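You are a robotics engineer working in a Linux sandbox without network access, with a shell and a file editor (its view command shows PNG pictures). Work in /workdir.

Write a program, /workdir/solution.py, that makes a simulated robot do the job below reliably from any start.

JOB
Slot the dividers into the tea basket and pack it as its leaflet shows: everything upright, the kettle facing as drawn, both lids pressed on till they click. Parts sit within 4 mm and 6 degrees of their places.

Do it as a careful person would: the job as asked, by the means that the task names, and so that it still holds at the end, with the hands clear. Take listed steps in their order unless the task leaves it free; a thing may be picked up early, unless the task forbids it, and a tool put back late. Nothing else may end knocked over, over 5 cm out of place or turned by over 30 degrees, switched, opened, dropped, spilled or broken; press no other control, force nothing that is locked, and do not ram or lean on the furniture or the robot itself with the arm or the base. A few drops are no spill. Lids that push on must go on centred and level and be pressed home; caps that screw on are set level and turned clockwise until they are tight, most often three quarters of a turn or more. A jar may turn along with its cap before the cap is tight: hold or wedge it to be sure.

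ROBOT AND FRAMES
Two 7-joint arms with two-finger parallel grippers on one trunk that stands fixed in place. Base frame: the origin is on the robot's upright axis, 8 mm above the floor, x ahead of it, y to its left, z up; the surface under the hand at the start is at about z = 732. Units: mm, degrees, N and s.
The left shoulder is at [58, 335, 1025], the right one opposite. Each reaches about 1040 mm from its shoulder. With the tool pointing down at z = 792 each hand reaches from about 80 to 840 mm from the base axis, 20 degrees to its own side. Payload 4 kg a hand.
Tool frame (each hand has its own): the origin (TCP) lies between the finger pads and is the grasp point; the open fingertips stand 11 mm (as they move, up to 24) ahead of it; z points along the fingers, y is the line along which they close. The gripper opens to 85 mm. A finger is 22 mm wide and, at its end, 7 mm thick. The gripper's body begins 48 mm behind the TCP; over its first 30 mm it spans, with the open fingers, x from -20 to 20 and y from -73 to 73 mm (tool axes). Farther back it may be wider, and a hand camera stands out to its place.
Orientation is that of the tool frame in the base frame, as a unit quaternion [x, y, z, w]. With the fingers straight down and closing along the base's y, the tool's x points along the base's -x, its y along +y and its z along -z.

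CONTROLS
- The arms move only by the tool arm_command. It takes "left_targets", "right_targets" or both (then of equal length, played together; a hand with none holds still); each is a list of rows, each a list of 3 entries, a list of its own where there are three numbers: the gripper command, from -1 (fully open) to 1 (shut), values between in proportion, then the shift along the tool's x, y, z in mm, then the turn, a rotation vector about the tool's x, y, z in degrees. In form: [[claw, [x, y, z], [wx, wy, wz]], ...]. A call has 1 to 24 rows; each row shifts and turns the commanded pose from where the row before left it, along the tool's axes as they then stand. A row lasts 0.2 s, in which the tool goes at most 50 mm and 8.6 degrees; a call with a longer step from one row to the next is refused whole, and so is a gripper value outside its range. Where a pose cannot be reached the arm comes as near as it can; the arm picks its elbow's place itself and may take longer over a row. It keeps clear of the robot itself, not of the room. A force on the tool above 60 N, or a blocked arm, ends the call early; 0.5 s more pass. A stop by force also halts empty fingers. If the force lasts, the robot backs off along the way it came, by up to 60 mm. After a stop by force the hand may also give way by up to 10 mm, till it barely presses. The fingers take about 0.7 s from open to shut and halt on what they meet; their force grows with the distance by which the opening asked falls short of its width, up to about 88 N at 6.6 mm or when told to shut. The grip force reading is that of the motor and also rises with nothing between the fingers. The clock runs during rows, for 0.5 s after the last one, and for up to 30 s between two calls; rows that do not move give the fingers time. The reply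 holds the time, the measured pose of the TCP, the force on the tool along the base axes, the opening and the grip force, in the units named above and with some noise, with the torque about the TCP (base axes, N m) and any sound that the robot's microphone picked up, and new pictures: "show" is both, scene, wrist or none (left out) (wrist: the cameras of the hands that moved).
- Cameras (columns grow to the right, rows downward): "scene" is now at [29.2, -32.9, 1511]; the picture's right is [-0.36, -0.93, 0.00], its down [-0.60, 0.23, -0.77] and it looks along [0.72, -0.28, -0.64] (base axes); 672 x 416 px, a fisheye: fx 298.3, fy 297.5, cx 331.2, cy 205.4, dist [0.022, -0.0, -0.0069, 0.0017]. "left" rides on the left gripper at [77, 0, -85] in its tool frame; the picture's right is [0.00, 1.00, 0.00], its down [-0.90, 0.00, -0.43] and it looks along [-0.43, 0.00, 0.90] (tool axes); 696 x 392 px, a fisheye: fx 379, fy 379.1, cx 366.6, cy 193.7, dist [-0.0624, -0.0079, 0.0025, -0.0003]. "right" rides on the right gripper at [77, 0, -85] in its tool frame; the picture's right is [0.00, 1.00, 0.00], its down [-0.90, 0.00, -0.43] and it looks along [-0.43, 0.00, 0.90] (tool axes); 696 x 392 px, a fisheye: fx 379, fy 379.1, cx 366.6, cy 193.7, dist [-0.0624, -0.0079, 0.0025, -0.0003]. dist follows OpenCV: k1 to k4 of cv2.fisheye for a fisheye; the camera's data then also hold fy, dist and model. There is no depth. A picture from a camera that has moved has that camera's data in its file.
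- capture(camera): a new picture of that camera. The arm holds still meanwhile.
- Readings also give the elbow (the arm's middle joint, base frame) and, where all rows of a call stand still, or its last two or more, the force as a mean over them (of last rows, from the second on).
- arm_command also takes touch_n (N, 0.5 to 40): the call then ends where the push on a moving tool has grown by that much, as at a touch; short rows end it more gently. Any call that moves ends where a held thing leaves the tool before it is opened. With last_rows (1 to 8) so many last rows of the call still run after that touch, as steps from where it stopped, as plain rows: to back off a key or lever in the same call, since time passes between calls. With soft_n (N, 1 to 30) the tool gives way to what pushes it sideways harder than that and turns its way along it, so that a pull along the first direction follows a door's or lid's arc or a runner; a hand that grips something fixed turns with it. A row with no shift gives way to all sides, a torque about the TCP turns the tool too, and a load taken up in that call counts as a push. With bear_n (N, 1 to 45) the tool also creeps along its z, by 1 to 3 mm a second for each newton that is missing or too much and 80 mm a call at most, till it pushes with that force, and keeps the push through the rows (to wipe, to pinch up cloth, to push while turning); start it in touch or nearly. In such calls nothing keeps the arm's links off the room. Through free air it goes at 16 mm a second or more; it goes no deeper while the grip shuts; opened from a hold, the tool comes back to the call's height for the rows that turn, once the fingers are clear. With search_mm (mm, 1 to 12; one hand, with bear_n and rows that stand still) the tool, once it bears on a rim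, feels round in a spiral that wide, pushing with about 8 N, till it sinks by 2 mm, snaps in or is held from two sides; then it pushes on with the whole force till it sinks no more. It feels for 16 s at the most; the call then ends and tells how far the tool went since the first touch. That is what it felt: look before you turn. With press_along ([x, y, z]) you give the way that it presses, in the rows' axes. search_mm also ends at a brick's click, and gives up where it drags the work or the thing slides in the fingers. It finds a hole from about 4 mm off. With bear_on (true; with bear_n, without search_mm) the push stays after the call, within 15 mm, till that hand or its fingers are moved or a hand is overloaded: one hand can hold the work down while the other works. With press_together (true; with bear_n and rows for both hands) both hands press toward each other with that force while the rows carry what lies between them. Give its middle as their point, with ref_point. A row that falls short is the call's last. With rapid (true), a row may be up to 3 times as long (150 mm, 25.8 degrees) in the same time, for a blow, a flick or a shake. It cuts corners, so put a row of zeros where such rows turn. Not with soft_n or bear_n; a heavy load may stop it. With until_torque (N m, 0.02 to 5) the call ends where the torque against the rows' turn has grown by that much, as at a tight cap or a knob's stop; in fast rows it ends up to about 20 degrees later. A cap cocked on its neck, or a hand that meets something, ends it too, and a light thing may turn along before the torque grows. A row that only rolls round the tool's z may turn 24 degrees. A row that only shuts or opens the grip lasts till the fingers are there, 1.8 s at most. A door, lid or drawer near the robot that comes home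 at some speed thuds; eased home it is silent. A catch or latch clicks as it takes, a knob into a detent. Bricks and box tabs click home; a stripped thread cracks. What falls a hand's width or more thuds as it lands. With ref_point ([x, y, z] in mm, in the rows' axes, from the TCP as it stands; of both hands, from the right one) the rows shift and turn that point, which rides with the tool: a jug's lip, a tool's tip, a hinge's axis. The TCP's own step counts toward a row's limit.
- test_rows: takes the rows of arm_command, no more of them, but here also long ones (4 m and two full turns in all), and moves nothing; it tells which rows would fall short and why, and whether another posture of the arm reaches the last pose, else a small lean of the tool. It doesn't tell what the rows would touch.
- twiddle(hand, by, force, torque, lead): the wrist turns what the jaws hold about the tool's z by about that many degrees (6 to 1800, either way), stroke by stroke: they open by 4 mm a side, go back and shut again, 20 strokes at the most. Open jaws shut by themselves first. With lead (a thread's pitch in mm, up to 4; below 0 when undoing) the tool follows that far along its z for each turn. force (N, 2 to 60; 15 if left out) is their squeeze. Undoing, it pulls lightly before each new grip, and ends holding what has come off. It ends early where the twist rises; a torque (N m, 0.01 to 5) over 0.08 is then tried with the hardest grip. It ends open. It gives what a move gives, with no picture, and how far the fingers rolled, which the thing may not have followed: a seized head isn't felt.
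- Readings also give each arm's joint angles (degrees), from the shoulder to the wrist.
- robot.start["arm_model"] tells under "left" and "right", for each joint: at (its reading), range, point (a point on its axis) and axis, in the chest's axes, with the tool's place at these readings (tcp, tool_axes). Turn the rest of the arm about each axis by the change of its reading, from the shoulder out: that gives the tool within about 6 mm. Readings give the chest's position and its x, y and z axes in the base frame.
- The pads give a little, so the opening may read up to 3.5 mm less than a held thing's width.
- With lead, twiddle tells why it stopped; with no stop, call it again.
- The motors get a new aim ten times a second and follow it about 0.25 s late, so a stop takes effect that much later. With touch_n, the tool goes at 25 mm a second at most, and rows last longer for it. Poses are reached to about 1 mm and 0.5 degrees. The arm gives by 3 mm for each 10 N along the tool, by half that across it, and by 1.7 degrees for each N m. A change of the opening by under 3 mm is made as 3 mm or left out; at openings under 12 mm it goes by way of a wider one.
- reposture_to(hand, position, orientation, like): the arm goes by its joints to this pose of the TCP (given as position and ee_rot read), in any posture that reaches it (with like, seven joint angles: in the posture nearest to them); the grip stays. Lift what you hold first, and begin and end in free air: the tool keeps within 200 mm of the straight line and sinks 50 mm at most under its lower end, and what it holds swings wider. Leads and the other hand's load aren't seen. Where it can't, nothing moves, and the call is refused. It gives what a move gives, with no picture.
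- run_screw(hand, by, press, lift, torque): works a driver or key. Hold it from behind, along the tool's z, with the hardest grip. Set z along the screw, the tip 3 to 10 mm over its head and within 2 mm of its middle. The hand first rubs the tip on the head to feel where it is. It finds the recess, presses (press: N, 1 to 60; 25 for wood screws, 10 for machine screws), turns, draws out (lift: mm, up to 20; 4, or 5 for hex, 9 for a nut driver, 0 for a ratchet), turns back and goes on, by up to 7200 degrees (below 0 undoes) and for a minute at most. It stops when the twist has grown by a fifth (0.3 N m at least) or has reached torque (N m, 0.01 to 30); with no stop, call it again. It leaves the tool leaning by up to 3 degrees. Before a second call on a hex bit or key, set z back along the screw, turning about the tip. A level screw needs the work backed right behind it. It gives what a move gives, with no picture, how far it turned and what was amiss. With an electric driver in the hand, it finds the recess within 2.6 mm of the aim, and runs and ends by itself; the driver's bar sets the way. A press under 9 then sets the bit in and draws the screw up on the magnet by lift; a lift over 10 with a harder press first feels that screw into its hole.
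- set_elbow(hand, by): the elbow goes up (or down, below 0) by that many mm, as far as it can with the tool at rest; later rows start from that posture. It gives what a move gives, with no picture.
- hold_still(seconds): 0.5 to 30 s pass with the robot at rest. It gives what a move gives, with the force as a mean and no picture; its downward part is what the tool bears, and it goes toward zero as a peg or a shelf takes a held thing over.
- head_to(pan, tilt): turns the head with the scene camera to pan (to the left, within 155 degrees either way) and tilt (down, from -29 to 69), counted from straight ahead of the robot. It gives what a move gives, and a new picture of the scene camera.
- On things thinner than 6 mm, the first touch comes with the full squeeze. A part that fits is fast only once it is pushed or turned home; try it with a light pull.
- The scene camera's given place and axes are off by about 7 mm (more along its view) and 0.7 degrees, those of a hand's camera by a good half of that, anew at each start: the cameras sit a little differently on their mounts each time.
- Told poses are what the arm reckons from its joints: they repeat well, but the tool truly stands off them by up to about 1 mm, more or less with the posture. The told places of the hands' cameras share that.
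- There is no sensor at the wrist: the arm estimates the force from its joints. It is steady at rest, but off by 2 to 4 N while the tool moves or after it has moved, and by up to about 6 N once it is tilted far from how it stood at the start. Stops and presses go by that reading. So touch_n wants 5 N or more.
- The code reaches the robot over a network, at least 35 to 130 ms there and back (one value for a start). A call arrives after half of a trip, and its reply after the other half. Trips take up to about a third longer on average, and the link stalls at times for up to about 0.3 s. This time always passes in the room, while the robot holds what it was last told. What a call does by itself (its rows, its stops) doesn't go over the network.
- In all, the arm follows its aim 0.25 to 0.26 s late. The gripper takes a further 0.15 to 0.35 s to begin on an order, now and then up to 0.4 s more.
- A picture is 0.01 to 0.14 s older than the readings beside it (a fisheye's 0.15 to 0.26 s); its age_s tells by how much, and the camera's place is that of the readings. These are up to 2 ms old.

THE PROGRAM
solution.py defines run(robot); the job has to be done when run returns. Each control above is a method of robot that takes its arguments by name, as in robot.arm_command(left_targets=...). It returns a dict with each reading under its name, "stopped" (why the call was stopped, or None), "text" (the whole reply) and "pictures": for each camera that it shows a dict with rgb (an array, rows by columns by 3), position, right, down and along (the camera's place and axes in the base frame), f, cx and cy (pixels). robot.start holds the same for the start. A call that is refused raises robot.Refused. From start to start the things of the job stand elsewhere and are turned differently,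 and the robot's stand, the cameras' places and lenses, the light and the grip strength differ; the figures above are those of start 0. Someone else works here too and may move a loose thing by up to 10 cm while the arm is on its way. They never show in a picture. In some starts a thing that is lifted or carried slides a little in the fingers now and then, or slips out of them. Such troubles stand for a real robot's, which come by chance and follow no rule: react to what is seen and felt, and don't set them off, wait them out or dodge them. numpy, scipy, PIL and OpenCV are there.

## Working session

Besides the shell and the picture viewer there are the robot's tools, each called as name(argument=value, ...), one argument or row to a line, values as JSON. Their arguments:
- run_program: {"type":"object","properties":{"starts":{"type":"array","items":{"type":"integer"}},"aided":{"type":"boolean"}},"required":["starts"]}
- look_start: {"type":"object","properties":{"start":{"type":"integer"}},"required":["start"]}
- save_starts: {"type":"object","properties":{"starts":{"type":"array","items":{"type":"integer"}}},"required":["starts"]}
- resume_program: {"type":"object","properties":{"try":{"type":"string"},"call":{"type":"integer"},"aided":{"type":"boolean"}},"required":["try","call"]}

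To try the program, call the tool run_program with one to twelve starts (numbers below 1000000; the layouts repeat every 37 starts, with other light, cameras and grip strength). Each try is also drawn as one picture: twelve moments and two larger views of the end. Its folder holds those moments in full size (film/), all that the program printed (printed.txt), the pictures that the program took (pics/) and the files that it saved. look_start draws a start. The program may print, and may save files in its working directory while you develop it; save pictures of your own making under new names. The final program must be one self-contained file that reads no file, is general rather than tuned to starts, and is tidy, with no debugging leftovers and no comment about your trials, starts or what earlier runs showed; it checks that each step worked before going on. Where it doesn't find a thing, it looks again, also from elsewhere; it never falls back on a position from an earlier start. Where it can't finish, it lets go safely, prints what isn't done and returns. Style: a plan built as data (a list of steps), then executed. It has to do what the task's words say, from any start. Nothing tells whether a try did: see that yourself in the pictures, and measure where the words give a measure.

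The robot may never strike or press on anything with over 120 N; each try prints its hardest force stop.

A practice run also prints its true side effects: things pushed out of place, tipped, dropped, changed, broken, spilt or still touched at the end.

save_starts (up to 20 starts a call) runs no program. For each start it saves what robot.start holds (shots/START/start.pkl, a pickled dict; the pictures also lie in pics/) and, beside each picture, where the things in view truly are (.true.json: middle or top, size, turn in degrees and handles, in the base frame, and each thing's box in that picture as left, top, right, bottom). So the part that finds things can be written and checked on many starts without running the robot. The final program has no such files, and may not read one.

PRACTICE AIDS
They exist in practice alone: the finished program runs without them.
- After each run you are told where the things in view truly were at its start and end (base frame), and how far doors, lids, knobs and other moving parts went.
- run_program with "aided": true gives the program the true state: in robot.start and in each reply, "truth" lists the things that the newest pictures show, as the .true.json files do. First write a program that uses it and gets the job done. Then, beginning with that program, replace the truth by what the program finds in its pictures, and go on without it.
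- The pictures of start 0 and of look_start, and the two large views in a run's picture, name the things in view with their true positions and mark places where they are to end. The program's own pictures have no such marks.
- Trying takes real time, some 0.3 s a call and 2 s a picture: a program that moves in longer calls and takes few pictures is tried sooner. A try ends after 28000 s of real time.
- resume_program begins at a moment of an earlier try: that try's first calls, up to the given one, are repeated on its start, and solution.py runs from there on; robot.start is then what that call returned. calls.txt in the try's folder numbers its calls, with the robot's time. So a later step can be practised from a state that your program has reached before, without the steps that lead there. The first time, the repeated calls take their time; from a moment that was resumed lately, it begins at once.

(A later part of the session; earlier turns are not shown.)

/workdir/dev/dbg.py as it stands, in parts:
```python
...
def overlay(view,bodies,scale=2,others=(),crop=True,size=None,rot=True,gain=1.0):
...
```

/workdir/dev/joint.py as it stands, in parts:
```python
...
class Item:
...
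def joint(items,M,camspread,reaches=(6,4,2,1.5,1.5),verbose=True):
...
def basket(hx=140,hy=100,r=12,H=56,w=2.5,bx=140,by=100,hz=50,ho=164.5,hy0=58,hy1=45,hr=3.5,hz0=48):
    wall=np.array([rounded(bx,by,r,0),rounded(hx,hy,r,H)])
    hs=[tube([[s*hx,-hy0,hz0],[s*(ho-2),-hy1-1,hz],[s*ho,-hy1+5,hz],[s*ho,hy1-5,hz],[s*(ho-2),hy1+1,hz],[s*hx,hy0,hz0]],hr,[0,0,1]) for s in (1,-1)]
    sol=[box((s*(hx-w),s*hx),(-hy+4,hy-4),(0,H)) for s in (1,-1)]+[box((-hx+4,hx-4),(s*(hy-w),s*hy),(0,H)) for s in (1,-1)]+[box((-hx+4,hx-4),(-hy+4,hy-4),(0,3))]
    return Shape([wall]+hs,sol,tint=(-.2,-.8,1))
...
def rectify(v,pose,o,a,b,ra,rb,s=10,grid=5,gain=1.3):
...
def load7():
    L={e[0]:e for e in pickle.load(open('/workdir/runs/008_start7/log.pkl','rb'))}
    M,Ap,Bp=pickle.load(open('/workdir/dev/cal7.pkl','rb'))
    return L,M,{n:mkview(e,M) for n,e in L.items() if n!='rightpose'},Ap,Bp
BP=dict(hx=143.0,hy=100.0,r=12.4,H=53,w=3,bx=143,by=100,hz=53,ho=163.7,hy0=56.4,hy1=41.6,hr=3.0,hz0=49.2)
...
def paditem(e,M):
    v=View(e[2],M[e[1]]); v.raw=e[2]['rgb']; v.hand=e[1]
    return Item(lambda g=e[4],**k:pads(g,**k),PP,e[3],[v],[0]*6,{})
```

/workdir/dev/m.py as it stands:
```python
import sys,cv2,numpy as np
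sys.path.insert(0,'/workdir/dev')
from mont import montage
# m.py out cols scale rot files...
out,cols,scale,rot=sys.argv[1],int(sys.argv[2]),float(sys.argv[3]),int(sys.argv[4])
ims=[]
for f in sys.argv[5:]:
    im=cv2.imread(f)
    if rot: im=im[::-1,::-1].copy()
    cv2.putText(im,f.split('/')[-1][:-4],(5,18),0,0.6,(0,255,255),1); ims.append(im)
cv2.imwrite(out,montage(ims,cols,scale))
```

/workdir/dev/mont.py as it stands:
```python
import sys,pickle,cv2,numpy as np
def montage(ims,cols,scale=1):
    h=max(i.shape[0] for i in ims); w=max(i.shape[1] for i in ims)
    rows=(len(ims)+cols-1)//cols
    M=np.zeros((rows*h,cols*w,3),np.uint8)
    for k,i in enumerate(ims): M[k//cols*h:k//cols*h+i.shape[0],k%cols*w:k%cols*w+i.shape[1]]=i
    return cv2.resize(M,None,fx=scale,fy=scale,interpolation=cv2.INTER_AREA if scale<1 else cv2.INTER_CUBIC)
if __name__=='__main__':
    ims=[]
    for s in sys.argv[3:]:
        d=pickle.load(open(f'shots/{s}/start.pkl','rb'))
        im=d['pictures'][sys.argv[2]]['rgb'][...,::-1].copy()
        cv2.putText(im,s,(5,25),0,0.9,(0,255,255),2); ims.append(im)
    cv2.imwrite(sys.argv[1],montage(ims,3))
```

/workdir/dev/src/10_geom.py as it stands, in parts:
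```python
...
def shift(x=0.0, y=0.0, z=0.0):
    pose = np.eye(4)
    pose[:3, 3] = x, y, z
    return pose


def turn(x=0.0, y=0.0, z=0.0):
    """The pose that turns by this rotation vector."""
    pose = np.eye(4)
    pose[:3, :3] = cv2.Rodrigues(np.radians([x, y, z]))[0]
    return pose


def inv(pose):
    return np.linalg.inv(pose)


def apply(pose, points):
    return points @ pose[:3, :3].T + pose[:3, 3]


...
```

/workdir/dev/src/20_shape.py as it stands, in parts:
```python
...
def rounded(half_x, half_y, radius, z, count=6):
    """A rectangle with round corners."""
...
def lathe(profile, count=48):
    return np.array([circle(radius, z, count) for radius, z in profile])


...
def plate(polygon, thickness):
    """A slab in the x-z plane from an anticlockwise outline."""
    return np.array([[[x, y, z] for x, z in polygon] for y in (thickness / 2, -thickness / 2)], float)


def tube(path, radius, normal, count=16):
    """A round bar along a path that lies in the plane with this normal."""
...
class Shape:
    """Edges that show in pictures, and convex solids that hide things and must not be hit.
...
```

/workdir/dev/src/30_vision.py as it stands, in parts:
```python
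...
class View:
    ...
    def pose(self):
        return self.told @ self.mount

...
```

View /workdir/v/b.png

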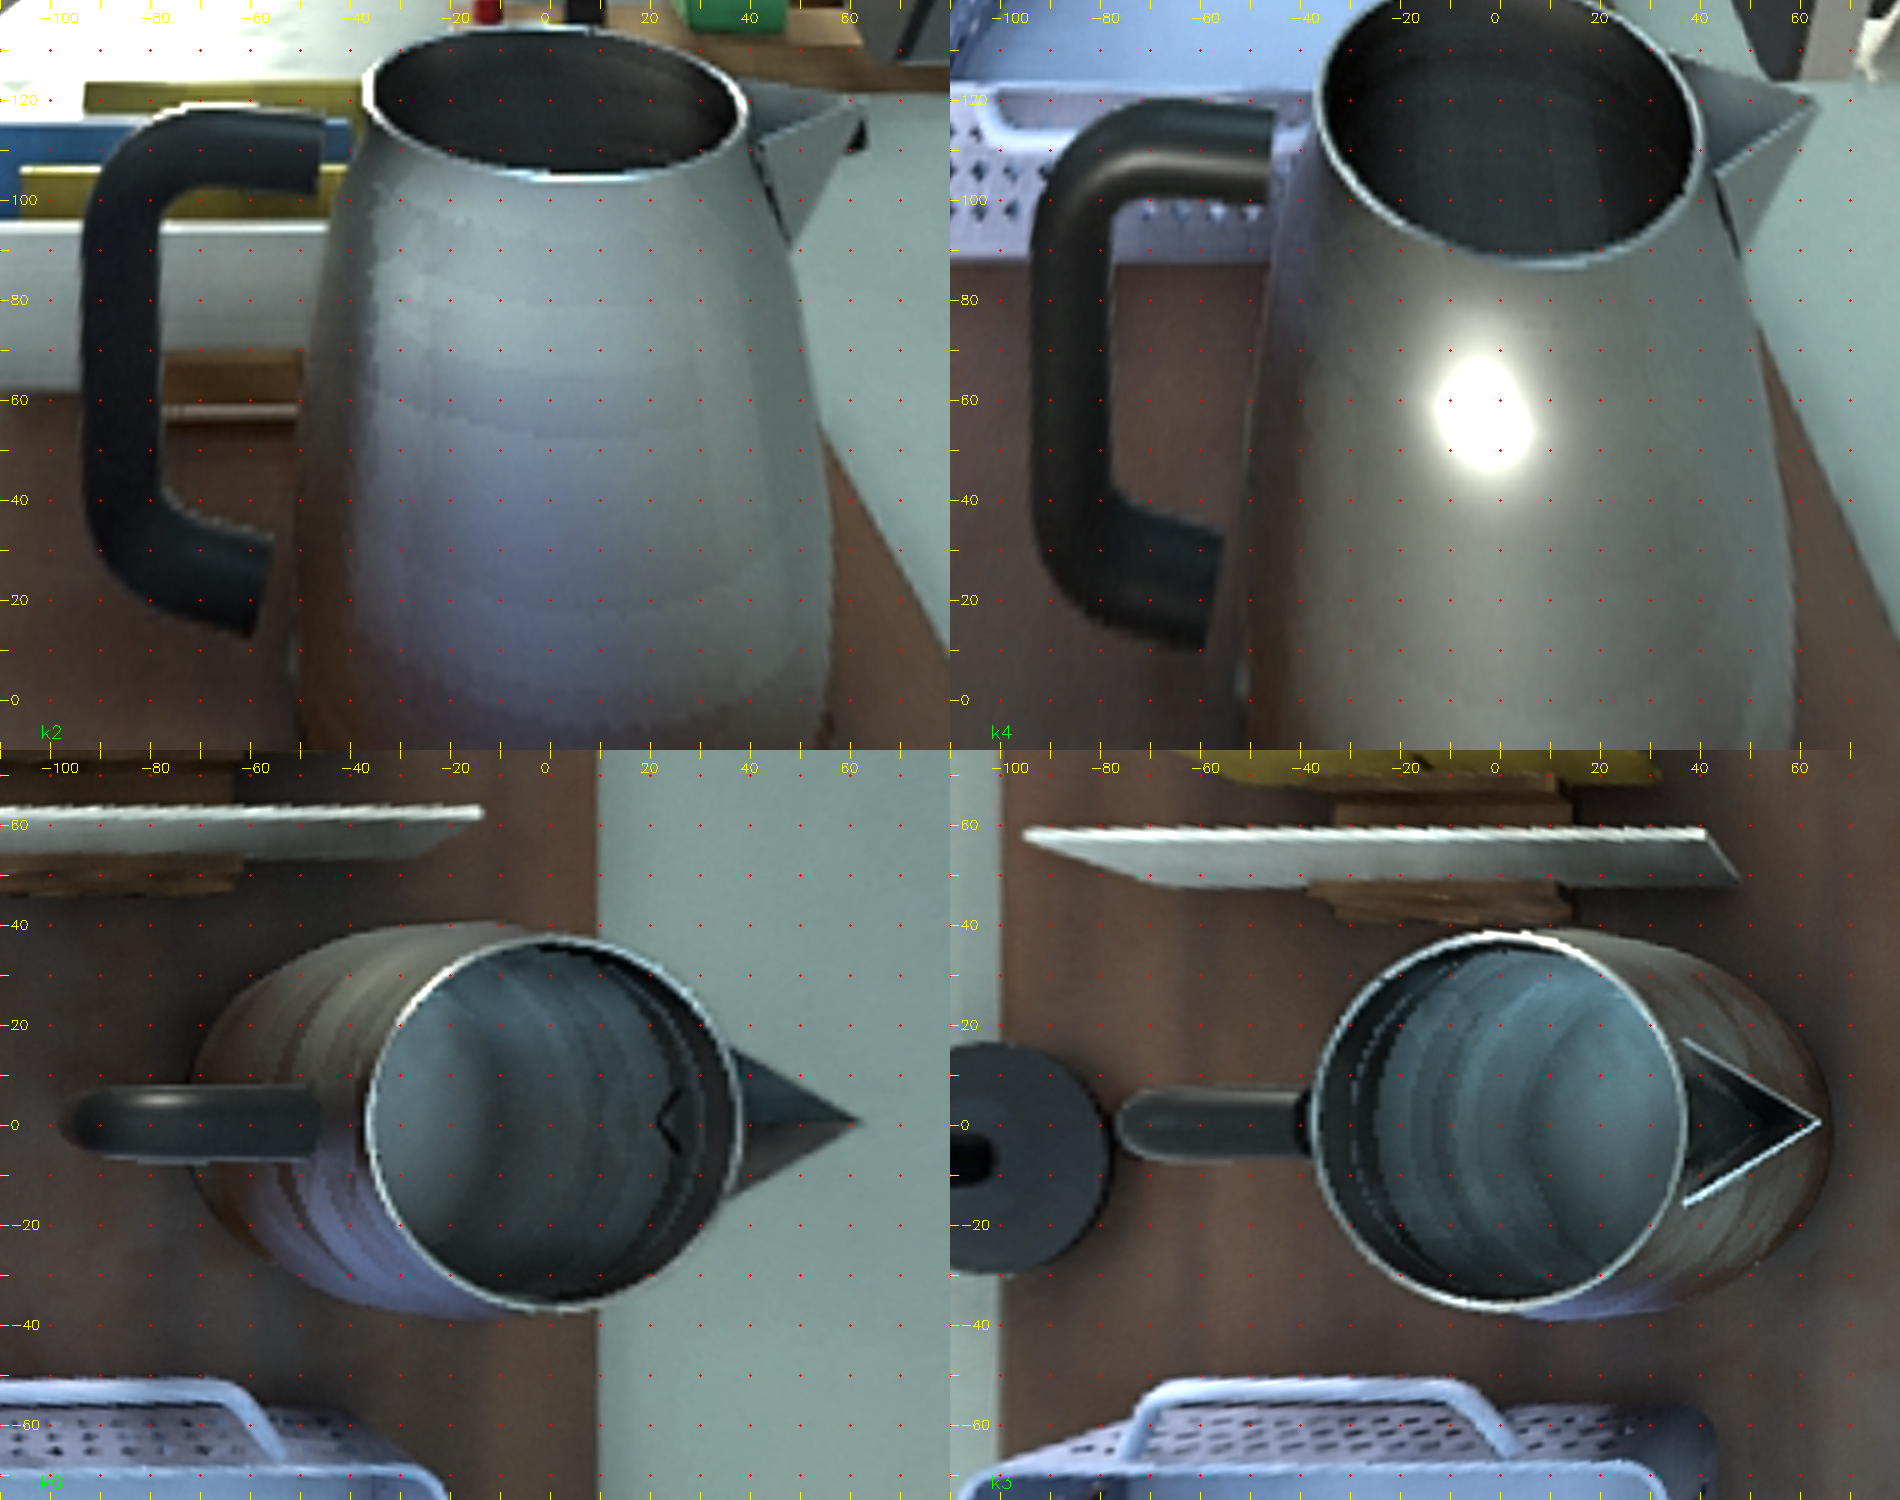

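```bash
cd /workdir/dev; cat > t_shapes.py <<'E'
from joint import *
L,M,V,Ap,Bp=load7()
def ring(r,z): return lathe([(r,z-.01),(r,z)])
def kettle(r0=47,z0=0,r1=49,z1=8,r2=51,r3=50.5,r4=47,r5=42,r6=37.5,H=120.5,hr=7.7,y0=-47,zt=108.5,zt2=110,yb=-86,zb=22.5,zb2=25,sy=63,sw=16,sz=90):
    body=lathe([(r0,z0),(r1,z1),(r2,30),(r3,55),(r4,80),(r5,103),(r6,H)])
    path=[(y0,zt),(-68,zt2),(-78,zt2-2),(yb+2,zt2-7),(yb,zt2-14),(yb,zb2+14),(yb+2,zb2+7),(-78,zb2+2),(-71,zb2),(-57,zb)]
    h=tube([(0,y,z) for y,z in path],hr,[1,0,0])
    sp=np.array([[[-.2,44,sz],[.2,44,sz],[0,47,sz]],[[-sw,35,H],[sw,35,H],[0,sy,H]]])
    return Shape([body,h,sp],[body,sp,h[:2],h[1:5],h[4:6],h[5:9],h[8:]])
def klid(R=38.4,z1=10,z2=13,r3=17,z3=18,rk=9,H=32,rp=33):
    disc=lathe([(R,z1),(R,z2),(r3,z3)]); knob=lathe([(rk,z3),(rk,H-1),(rk-1,H)],24); plug=lathe([(rp,0),(rp,z1)])
    return Shape([disc,knob,plug],spacing=3)
def cup(r0=20,r1=25.5,r2=27,r3=26.5,r4=28,z4=64.5,H=66,r5=27):
    b=lathe([(r0,0),(r1,10),(r2,30),(r3,56),(r4,z4),(r5,H)])
    return Shape([b],spacing=3,tint=(1,1,1))
def glass(r0=20,r1=28,H=84,rr=1.2):
    b=lathe([(r0,0),(r1,H)])
    return Shape([b],spacing=3,clear=True)
def tub(a0=23,a1=24.5,r=9,H=60):
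    return Shape([np.array([rounded(a0,a0,r,0),rounded(a1,a1,r,H)])],spacing=3,tint=(1,1,1))
def plid(a=28,r=11,H=13,c=1):
    return Shape([np.array([rounded(a,a,r,0),rounded(a,a,r,H)])],spacing=3,tint=(1,0,0))
def tissue(a=26,b=14,H=80):
    return Shape([box((-a,a),(-b,b),(0,H))],spacing=3)
def divider(a=96.5,H=44,c=3,t=3,ny=32.7,nw=2,nf=4.5,nz=39,nd=22,kind='w'):
    P=[(-a+c,0)]
    if kind=='y': P+=[(-nw,0),(-nw,nd),(nw,nd),(nw,0)]
    P+=[(a-c,0),(a,c),(a,H)]
    if kind=='b':
        for y in (ny,-ny): P+=[(y+nf,H),(y+nw,nz),(y+nw,nd),(y-nw,nd),(y-nw,nz),(y-nf,H)]
    P+=[(-a,H),(-a,c)]
    return Shape([plate(P,t)],spacing=3)
import inspect
def dflt(f,**k): return {**{n:p.default for n,p in inspect.signature(f).parameters.items()},**k}
if __name__=='__main__':
    Z=750.0
    def item(f,pose,names,free,ps,others=(),**k):
        P=dflt(f,**k); return Item(f,P,pose,[V[n] for n in names],free,{n:ps for n in P if n not in ('kind','z0','t','rr')},others)
    Bk=Body(basket(**BP),Bp)
    rd=[1.5,1.5,0,0,0,0]; sq=[1.5,1.5,0,0,0,2]
    K=item(kettle,shift(590.5,256.5,Z)@turn(z=-90),['k0','k1','k2','k3','k4','d0','d2','d3'],sq,1.5,[Bk])
    KL=item(klid,shift(365,247,Z),['d5','d6','k3','d0','d2','d3'],rd,2,[Bk,K.body()])
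    stand=Body(Shape([box((-40,40),(-63,63),(0,18))]),shift(515,390,Z))
    D=[item(divider,shift(515,y,Z+6),['d0','d1','d2','d3','k4','k3','k0'],[1.5,1.5,1,1,0,1],1,kind=k,a=a) for y,k,a in ((339,'w',96.5),(373,'y',70.5),(407,'b',96.5),(441,'y',70.5))]
    for d in D: d.others=[e.body() for e in D if e is not d]+[K.body(),stand]
    B=Item(basket,BP,Bp,[V[n] for n in ('k0','k1','k2','k3','k4','d0','d1','d2','d3')],[0.3,.3,.1,0,0,.1],{},[K.body()])
    F=[paditem(L[n],M) for n in ('k0','k3','d1')]
    joint([K,KL,B]+D+F,{'left':M['left']},[2,2,2,.3,.3,.3],(4,3,2,1.5,1.5))
    T=item(tub,shift(449,-237,Z)@turn(z=104),['tub0','tub1','tub2','cup1','plid1','plid2','tis1'],sq,1.5)
    C=item(cup,shift(525,-227,Z),['cup0','cup1','cup2','tub1','tub2','glass1','glass0'],rd,1.5,[T.body()]); T.others=[C.body()]
    G=item(glass,shift(625,-227,Z),['glass0','glass1','glass2','cup1','cup2'],rd,1.5,[C.body()])
    PL=item(plid,shift(392,-391,Z)@turn(z=-45),['plid1','plid2','tub1','tub2','tub0'],sq,1.5)
    TS=item(tissue,shift(389,-153,Z)@turn(z=-132),['tis0','tis1','tis2','tub0','tub1'],sq,1.5,[Bk,T.body()])
    joint([T,C,G,PL,TS],{'right':M['right']},[.3,.3,.3,.05,.05,.05],(4,3,2,1.5,1.5))
    ims=[overlay(it.views[k],[it.body()],size=380,others=it.others,gain=1.3) for it,ks in ((K,(0,1,2,3,4)),(KL,(0,1)),(T,(0,1)),(C,(1,2)),(G,(0,1)),(PL,(0,)),(TS,(0,)),(D[2],(0,1,2)),(D[3],(0,1))) for k in ks]
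    cv2.imwrite('/workdir/v/a.png',montage(ims,5,1))
E
python t_shapes.py
```

```text
score 0.6625567638399225 rms px 0.4081801318251117
[590.74 256.58 750.  ] yaw -90.07 tilt 0.00 {'r0': 49.45, 'r1': 48.88, 'z1': 8.02, 'r2': 51.86, 'r3': 51.42, 'r4': 47.64, 'r5': 42.83, 'r6': 36.44, 'H': 121.51, 'hr': 7.52, 'y0': -46.39, 'zt': 109.52, 'zt2': 110.99, 'yb': -86.42, 'zb': 21.57, 'zb2': 26.86, 'sy': 62.16, 'sw': 15.97, 'sz': 87.97}
[365.24 247.35 750.  ] yaw -0.00 tilt 0.00 {'R': 38.56, 'z1': 11.94, 'z2': 12.02, 'r3': 17.0, 'z3': 18.45, 'rk': 9.52, 'H': 33.81, 'rp': 31.6}
[502.79  19.69 750.09] yaw -89.50 tilt 0.00 {}
[515.4  339.36 757.45] yaw -0.01 tilt 0.20 {'a': 96.28, 'H': 43.71, 'c': 3.03, 'ny': 32.7, 'nw': 2.0, 'nf': 4.5, 'nz': 39.0, 'nd': 22.0}
[515.44 373.54 756.95] yaw -0.03 tilt 0.05 {'a': 70.16, 'H': 44.13, 'c': 3.06, 'ny': 32.7, 'nw': 2.01, 'nf': 4.5, 'nz': 39.0, 'nd': 21.6}
[515.36 407.52 757.33] yaw -0.05 tilt 0.09 {'a': 96.23, 'H': 43.88, 'c': 3.09, 'ny': 32.72, 'nw': 1.69, 'nf': 3.85, 'nz': 38.97, 'nd': 21.75}
[515.38 441.53 757.76] yaw -0.03 tilt 0.04 {'a': 70.11, 'H': 43.63, 'c': 3.07, 'ny': 32.7, 'nw': 1.81, 'nf': 4.5, 'nz': 39.0, 'nd': 22.16}
[539.7 256.7 981.8] yaw 179.99 tilt 174.38 {}
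[601.6 255.6 968. ] yaw -0.33 tilt 175.07 {}
[539.3 390.4 921.4] yaw 0.46 tilt 179.42 {}
left [3.89 5.08 7.97] [0.5  0.29 0.15]
score 0.5973467729960882 rms px 0.5071832136119422
[ 449.04 -237.03  750.  ] yaw 104.56 tilt 0.00 {'a0': 22.09, 'a1': 24.49, 'r': 10.67, 'H': 60.81}
[ 524.83 -227.11  750.  ] yaw -0.00 tilt 0.00 {'r0': 17.35, 'r1': 24.8, 'r2': 27.8, 'r3': 25.98, 'r4': 27.71, 'z4': 64.81, 'H': 66.48, 'r5': 28.14}
[ 625.34 -226.82  750.  ] yaw -0.00 tilt 0.00 {'r0': 20.53, 'r1': 27.63, 'H': 84.88}
[ 391.76 -390.92  750.  ] yaw -44.97 tilt 0.00 {'a': 27.74, 'r': 12.36, 'H': 12.14, 'c': 1.0}
[ 389.11 -153.07  750.  ] yaw -131.52 tilt 0.00 {'a': 25.39, 'b': 13.65, 'H': 79.82}
right [3.72 4.8  0.77] [ 0.25  0.17 -0.29]
```

View /workdir/v/a.png

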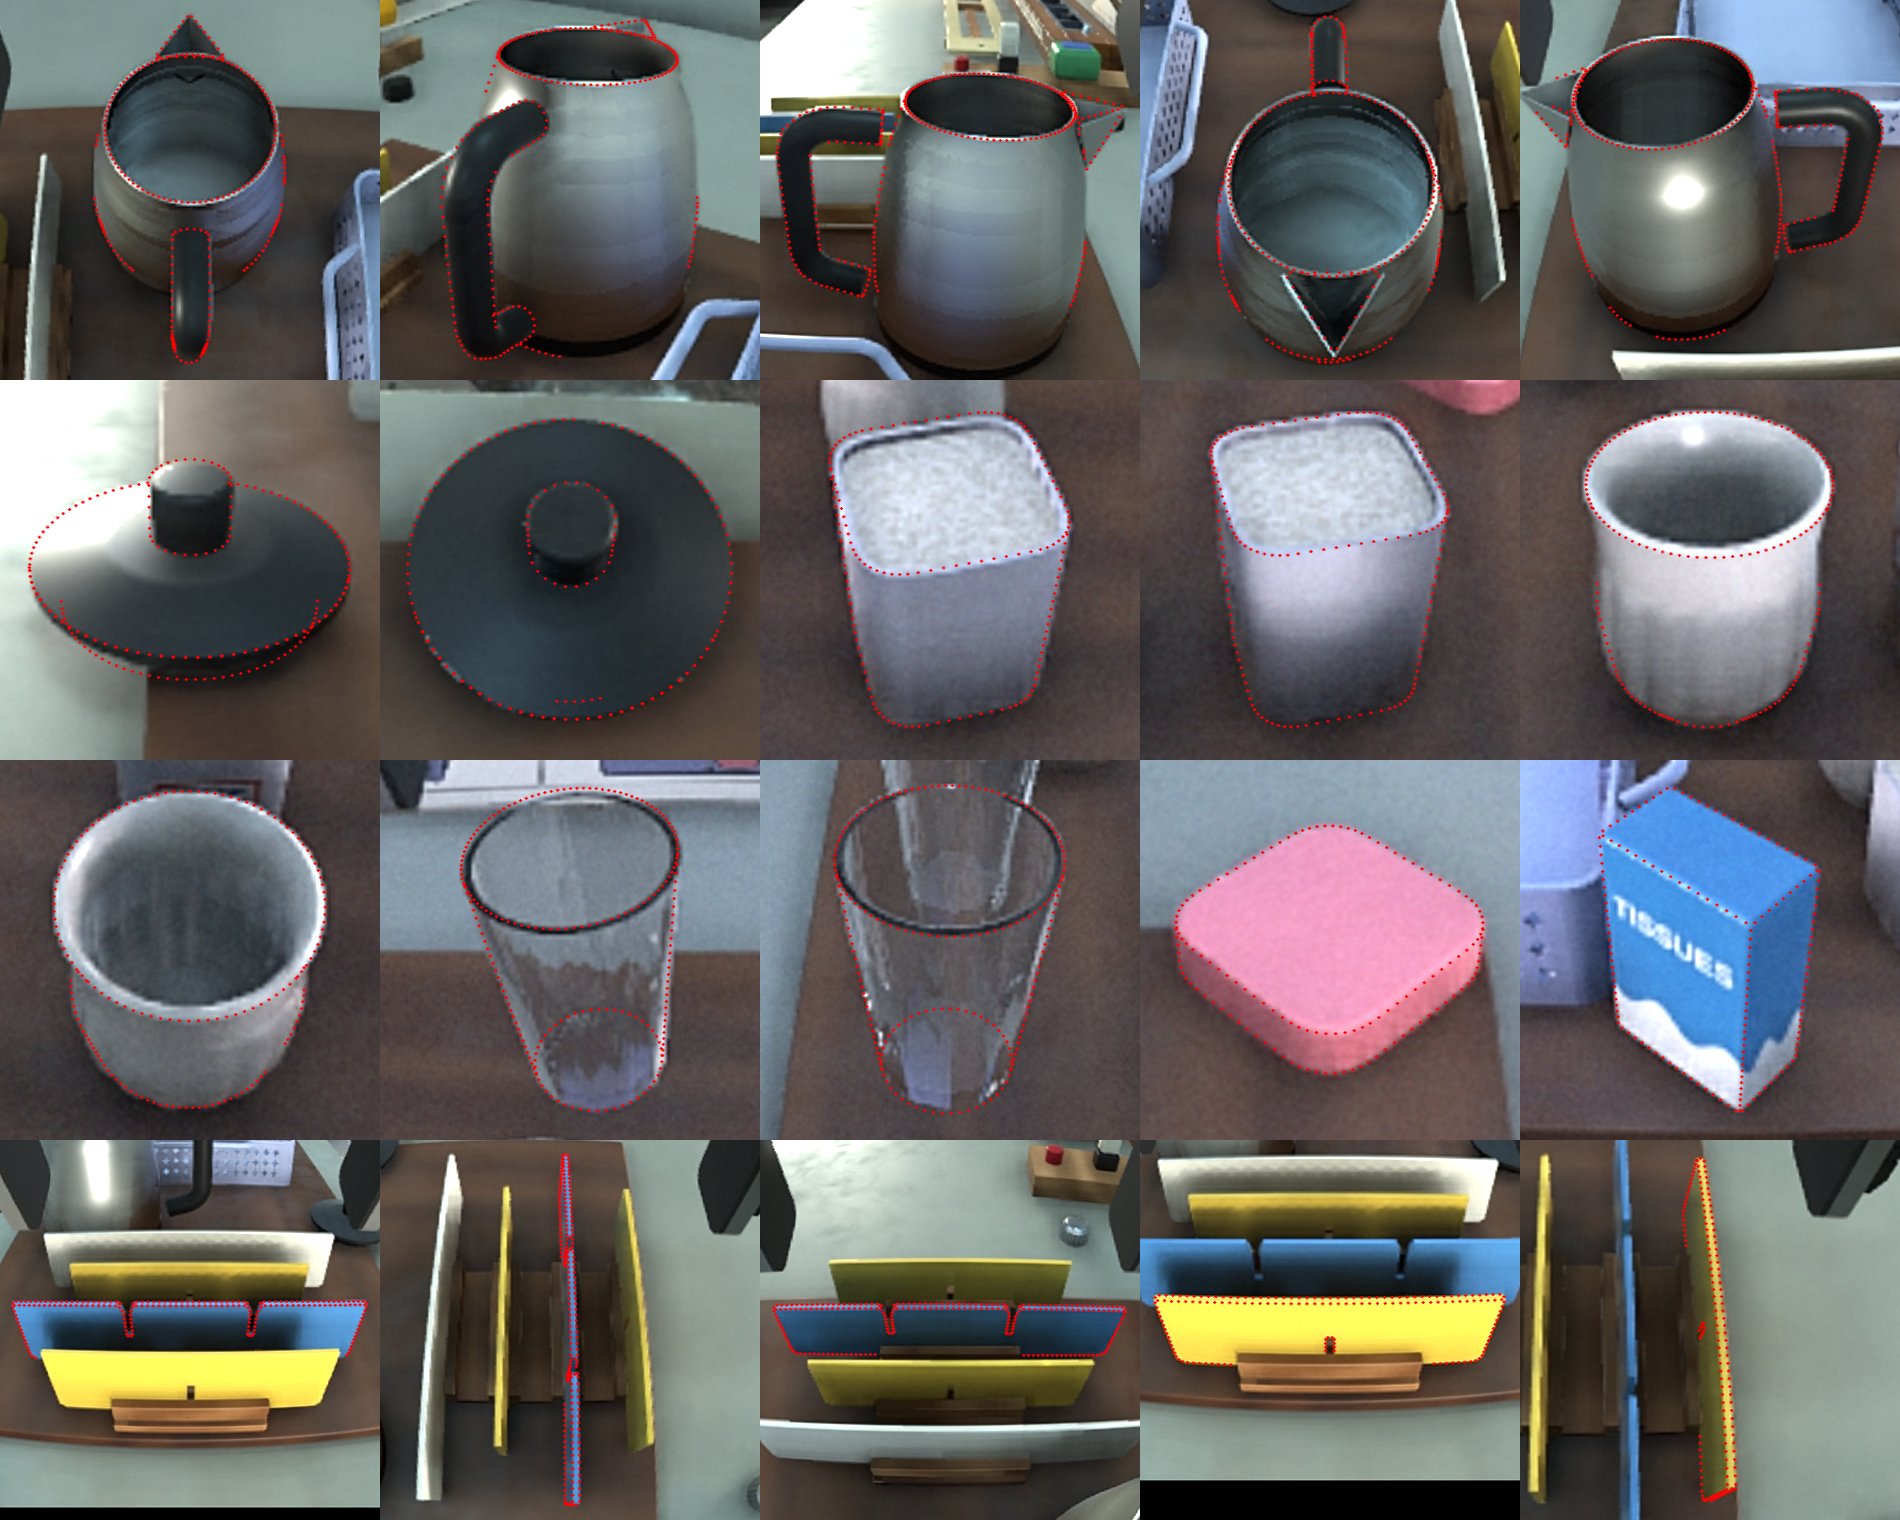

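```bash
cd /workdir
sed -n '/^def run/,$p' runs/005_start3/solution.py | head -40; ls runs/005_start3; python dev/m.py v/a.png 3 0.9 0 runs/005_start3/s?.png runs/005_start3/scene*.png
```

```text
def run(robot):
    b=Bot(robot); t0=time.time()
    T=robot.start['truth']
    k=[t for t in T if 'packing board' in t['name']]
    if k: k=k[0]; O=np.array(k['centre'])+[0,0,5]; A=k['yaw']
    else:
        k=[t for t in T if t['name'].endswith('basket')][0]; A=k['yaw']; O=np.array(k['centre'])-rz(A)@[15,35,28]
    B=lambda u,v,z: O+rz(A)@np.array([u,v,z])
    def rest(h):
        b.last=robot.arm_command(**{h+'_targets':[[b.claw[h],[0,0,0],[0,0,0]]]})
    def view(h,u,v,z,yaw,pitch,name):
        R=rz(A+90+yaw)@ry(-(pitch-25.46))@DOWN
        b.move(h,B(u,v,z)-R@CAM,R); rest(h)
        r=robot.capture(camera=h); b.log.append((name,h,dict(r)))
    b.move('left',[350,430,1080],DOWN); b.move('right',[350,-430,1080],DOWN)
    r=robot.head_to(pan=0,tilt=55); b.log.append(('scene','scene',dict(r)))
    view('right',430,-260,330,0,20,'s0')
    view('right',430,-70,330,0,25,'s1')
    view('right',230,-70,330,0,25,'s2')
    view('right',200,-260,330,0,20,'s3')
    view('right',15,-70,300,0,22,'c0')
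    view('right',200,35,260,70,35,'c1') 
    view('right',-40,-100,230,-45,30,'c2')
    view('right',15,-170,200,0,50,'c3')
    b.move('right',[350,-430,1080],DOWN)
    view('left',-350,-100,330,0,22,'s4')
    view('left',-280,-260,330,0,20,'s5')
    view('left',-50,-260,330,0,20,'s6')
    view('left',15,-70,300,0,22,'c4')
    view('left',-170,35,280,-80,35,'c5')
    view('left',15,-170,220,0,50,'c6')
    pickle.dump((T,b.log),open('log.pkl','wb'))
    print(time.time()-t0)
calls.txt
film
film.png
log.pkl
pics
printed.txt
solution.py[ WARN:0@0.008] global loadsave.cpp:275 findDecoder imread_('runs/005_start3/s?.png'): can't open/read file: check file path/integrity
[ WARN:0@0.008] global loadsave.cpp:275 findDecoder imread_('runs/005_start3/scene*.png'): can't open/read file: check file path/integrity
Traceback (most recent call last):
  File "/workdir/dev/m.py", line 11, in <module>
    cv2.imwrite(out,montage(ims,cols,scale))
                    ~~~~~~~^^^^^^^^^^^^^^^^
  File "/workdir/dev/mont.py", line 3, in montage
    h=max(i.shape[0] for i in ims); w=max(i.shape[1] for i in ims)
  File "/workdir/dev/mont.py", line 3, in <genexpr>
    h=max(i.shape[0] for i in ims); w=max(i.shape[1] for i in ims)
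          ^^^^^^^
AttributeError: 'NoneType' object has no attribute 'shape'
```

View /workdir/v/a.png

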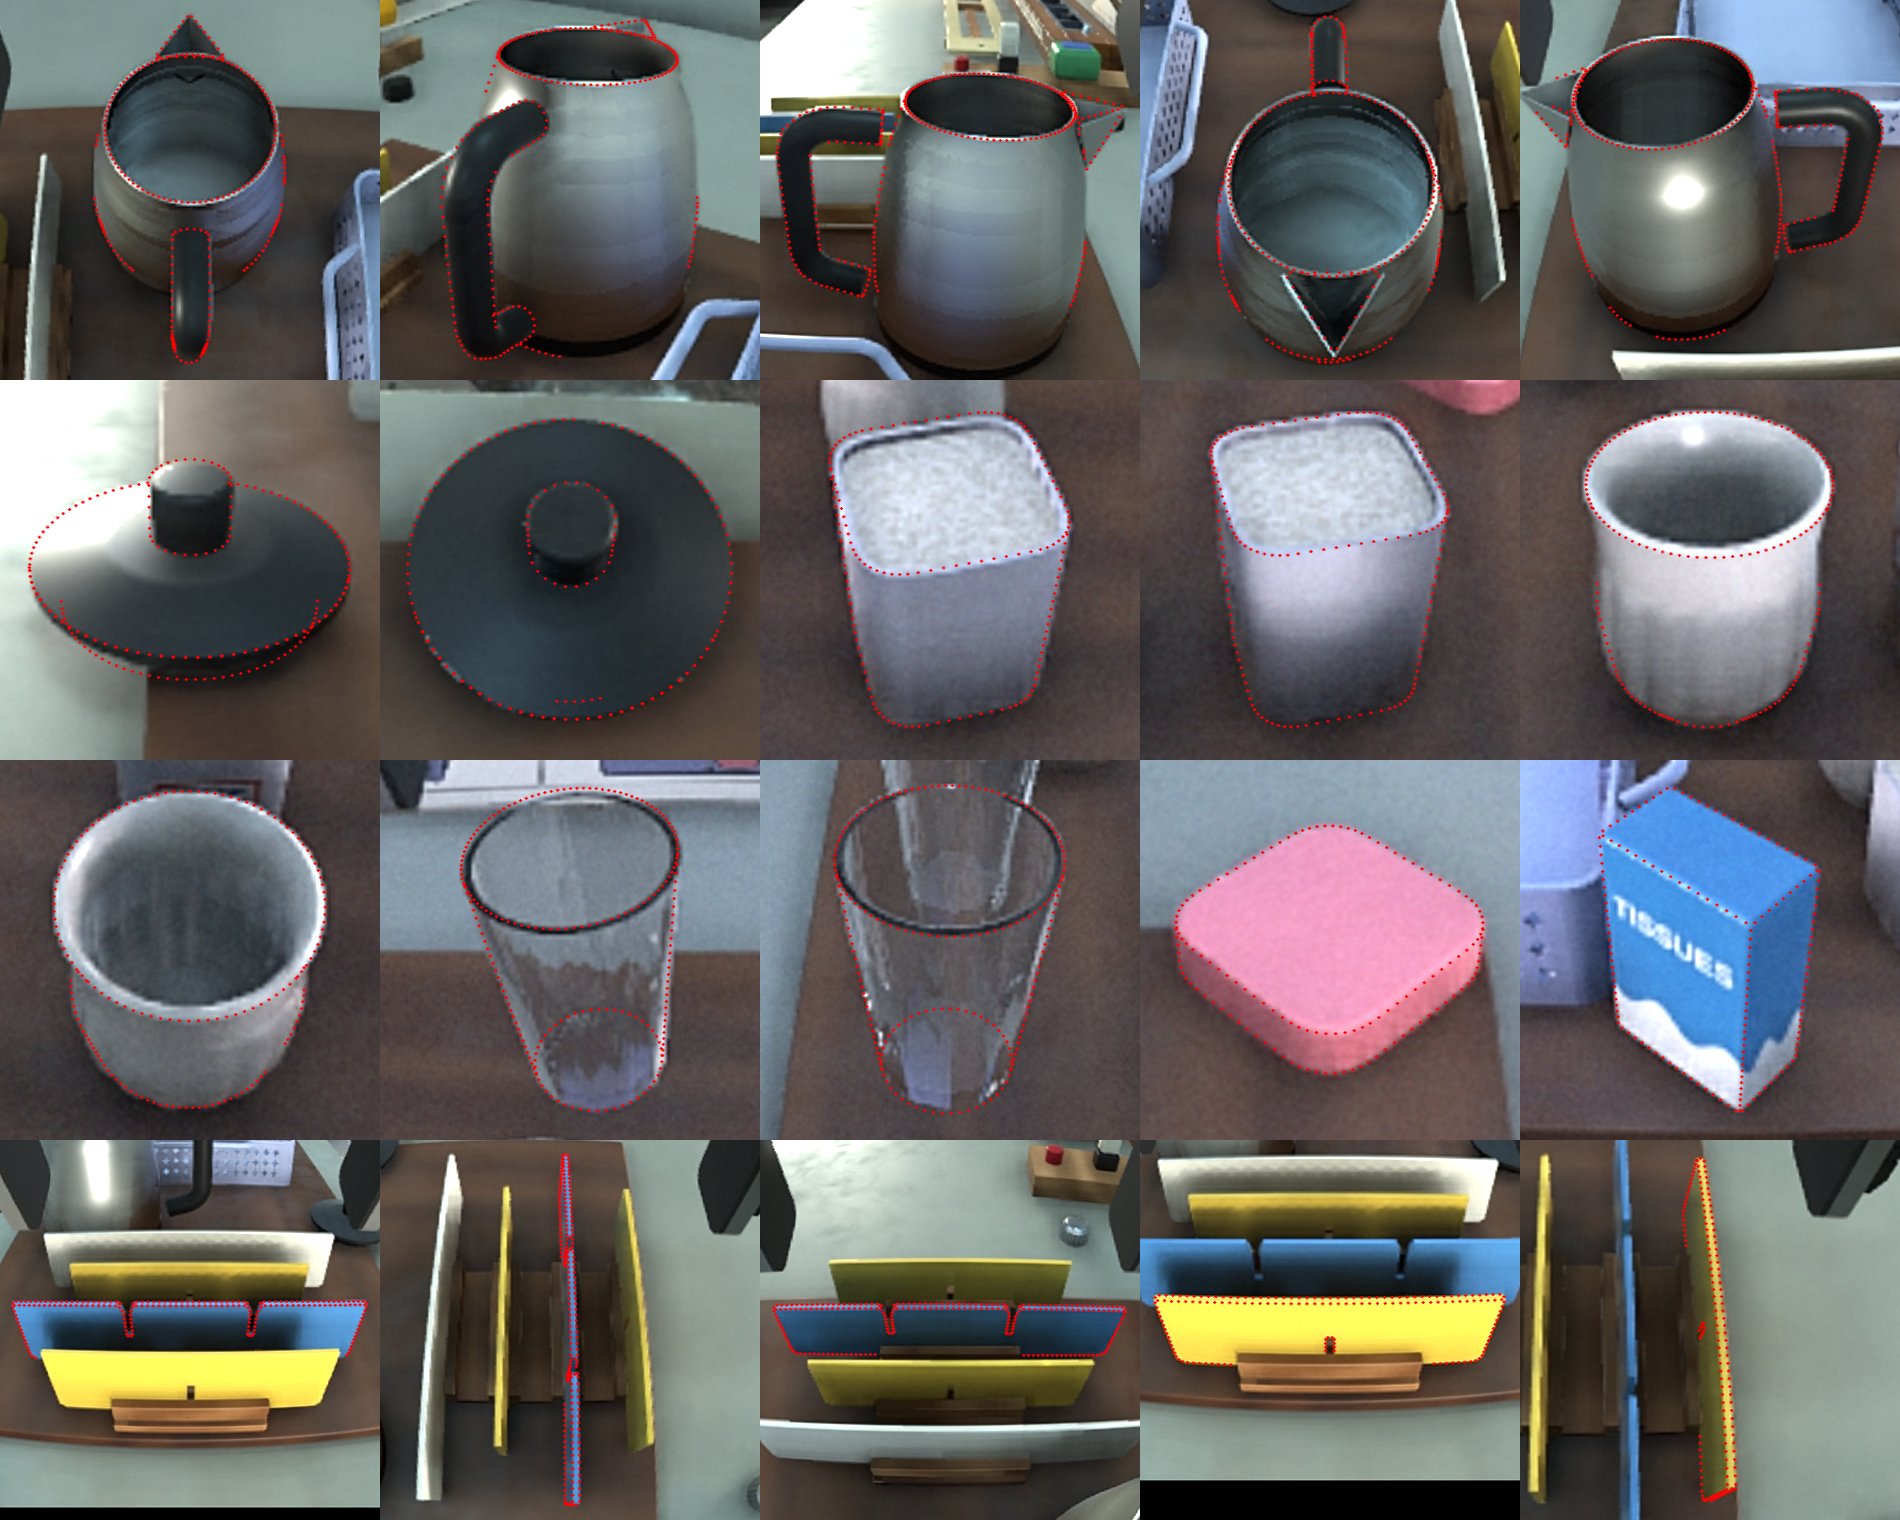

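```bash
cd /workdir/dev; cat > t.py <<'E'
from dbg import *
T,log=pickle.load(open('/workdir/runs/005_start3/log.pkl','rb'))
ims=[]
for n,h,r in log:
    if n in ('scene','s0','s1','s2','s3','c3','s4','s5','c1'):
        im=r['pictures'][h]['rgb'][...,::-1]
        if h!='scene': im=im[::-1,::-1]
        im=im.copy(); cv2.putText(im,n,(5,20),0,.6,(0,255,255),1); ims.append(im)
cv2.imwrite('/workdir/v/a.png',montage(ims,3,.95))
for t in T: print(t['name'],t['centre'],t['yaw'],t.get('tilt'))
E
python t.py
```

```text
purple tea basket [597.0, -20.0, 781.0] -99.0 0
short yellow divider [622.0, 421.0, 781.0] -11.0 0
notched blue divider [616.0, 388.0, 781.0] -11.0 0
short yellow divider [609.0, 354.0, 781.0] -11.0 0
plain white divider [602.0, 321.0, 781.0] -11.0 0
small travel kettle [644.0, 228.0, 814.0] -101.0 0
small tea glass [609.0, -266.0, 795.0] -44.0 0
small fluted cup [516.0, -293.0, 786.0] -114.0 0
small tea glass [662.0, -371.0, 780.0] 126.0 62
small fluted cup [460.0, -404.0, 786.0] -112.0 0
square sugar tub [363.0, -255.0, 783.0] 50.0 0
blue tissue pack [305.0, -82.0, 757.0] -99.0 90
black kettle lid [404.0, 45.0, 769.0] 19.0 0
pink tub lid [309.0, -335.0, 758.0] -150.0 15
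wooden packing board [541.0, 16.0, 748.0] -101.0 0
tea basket leaflet [843.0, -229.0, 876.0] -108.0 0
```

View /workdir/v/a.png

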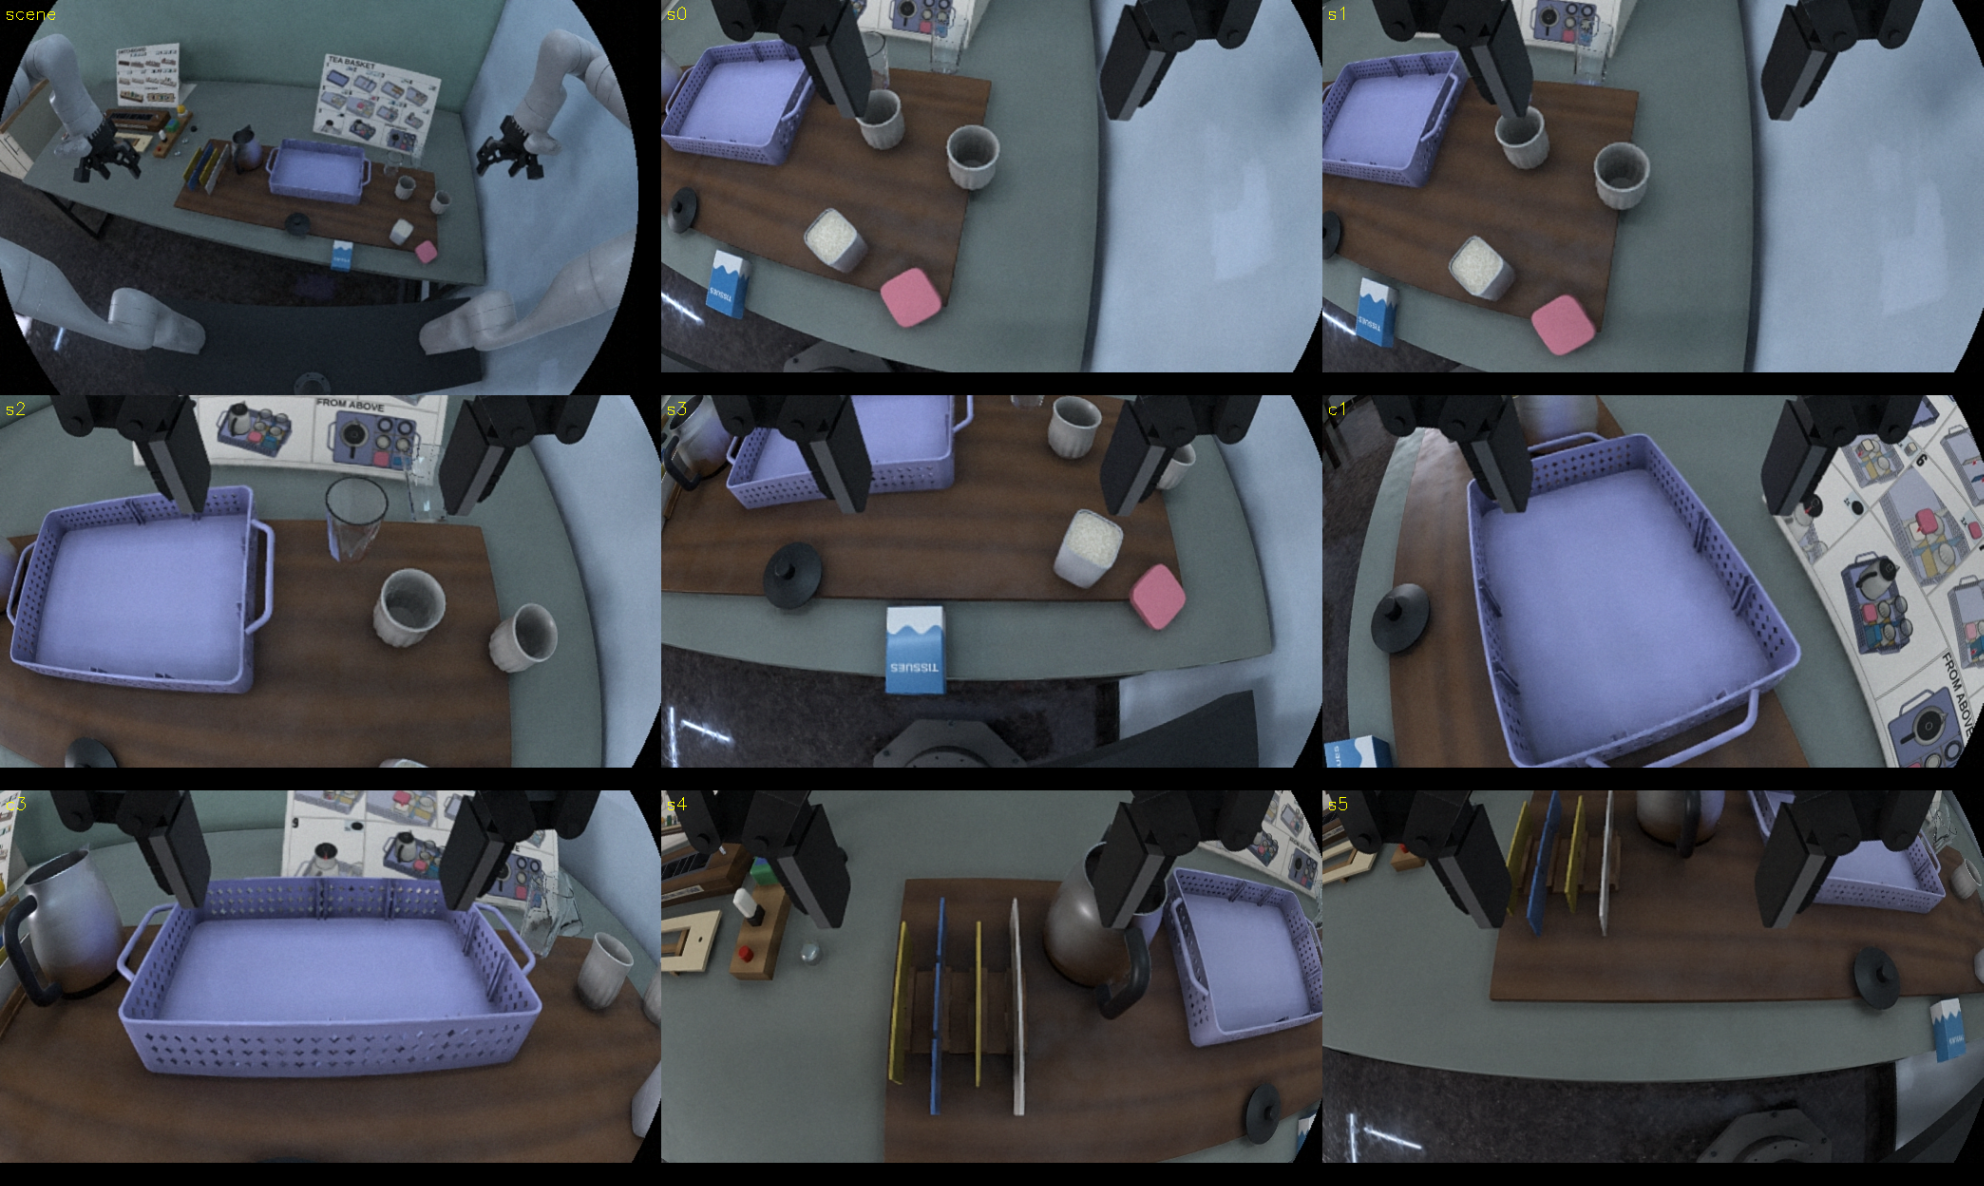

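```bash
cd /workdir/dev; cat > t.py <<'E'
from joint import *
log=pickle.load(open('/workdir/runs/008_start7/log.pkl','rb'))
L,M,V,Ap,Bp=load7()
RP=[e for e in log if e[0]=='rightpose']
ims=[]
for j,(a,rng) in enumerate([((1,0,0),(-60,110)),((0,1,0),(-85,85)),((0,1,0),(-85,85))]):
    print(RP[j][2], apply(inv(RP[j][1]),V['hand%d'%j].pose[:3,3]))
    ims.append(rectify(V['hand%d'%j],RP[j][1],(0,0,0),a,(0,0,-1),rng,(-35,200),3.7,10,2.2))
cv2.imwrite('/workdir/v/a.png',montage(ims,3,1))
E
python t.py
```

```text
84.8 [132.38 292.44 -92.99]
84.8 [ 291.32 -132.12  -93.  ]
20.0 [ 292.35 -132.45  -92.4 ]
```

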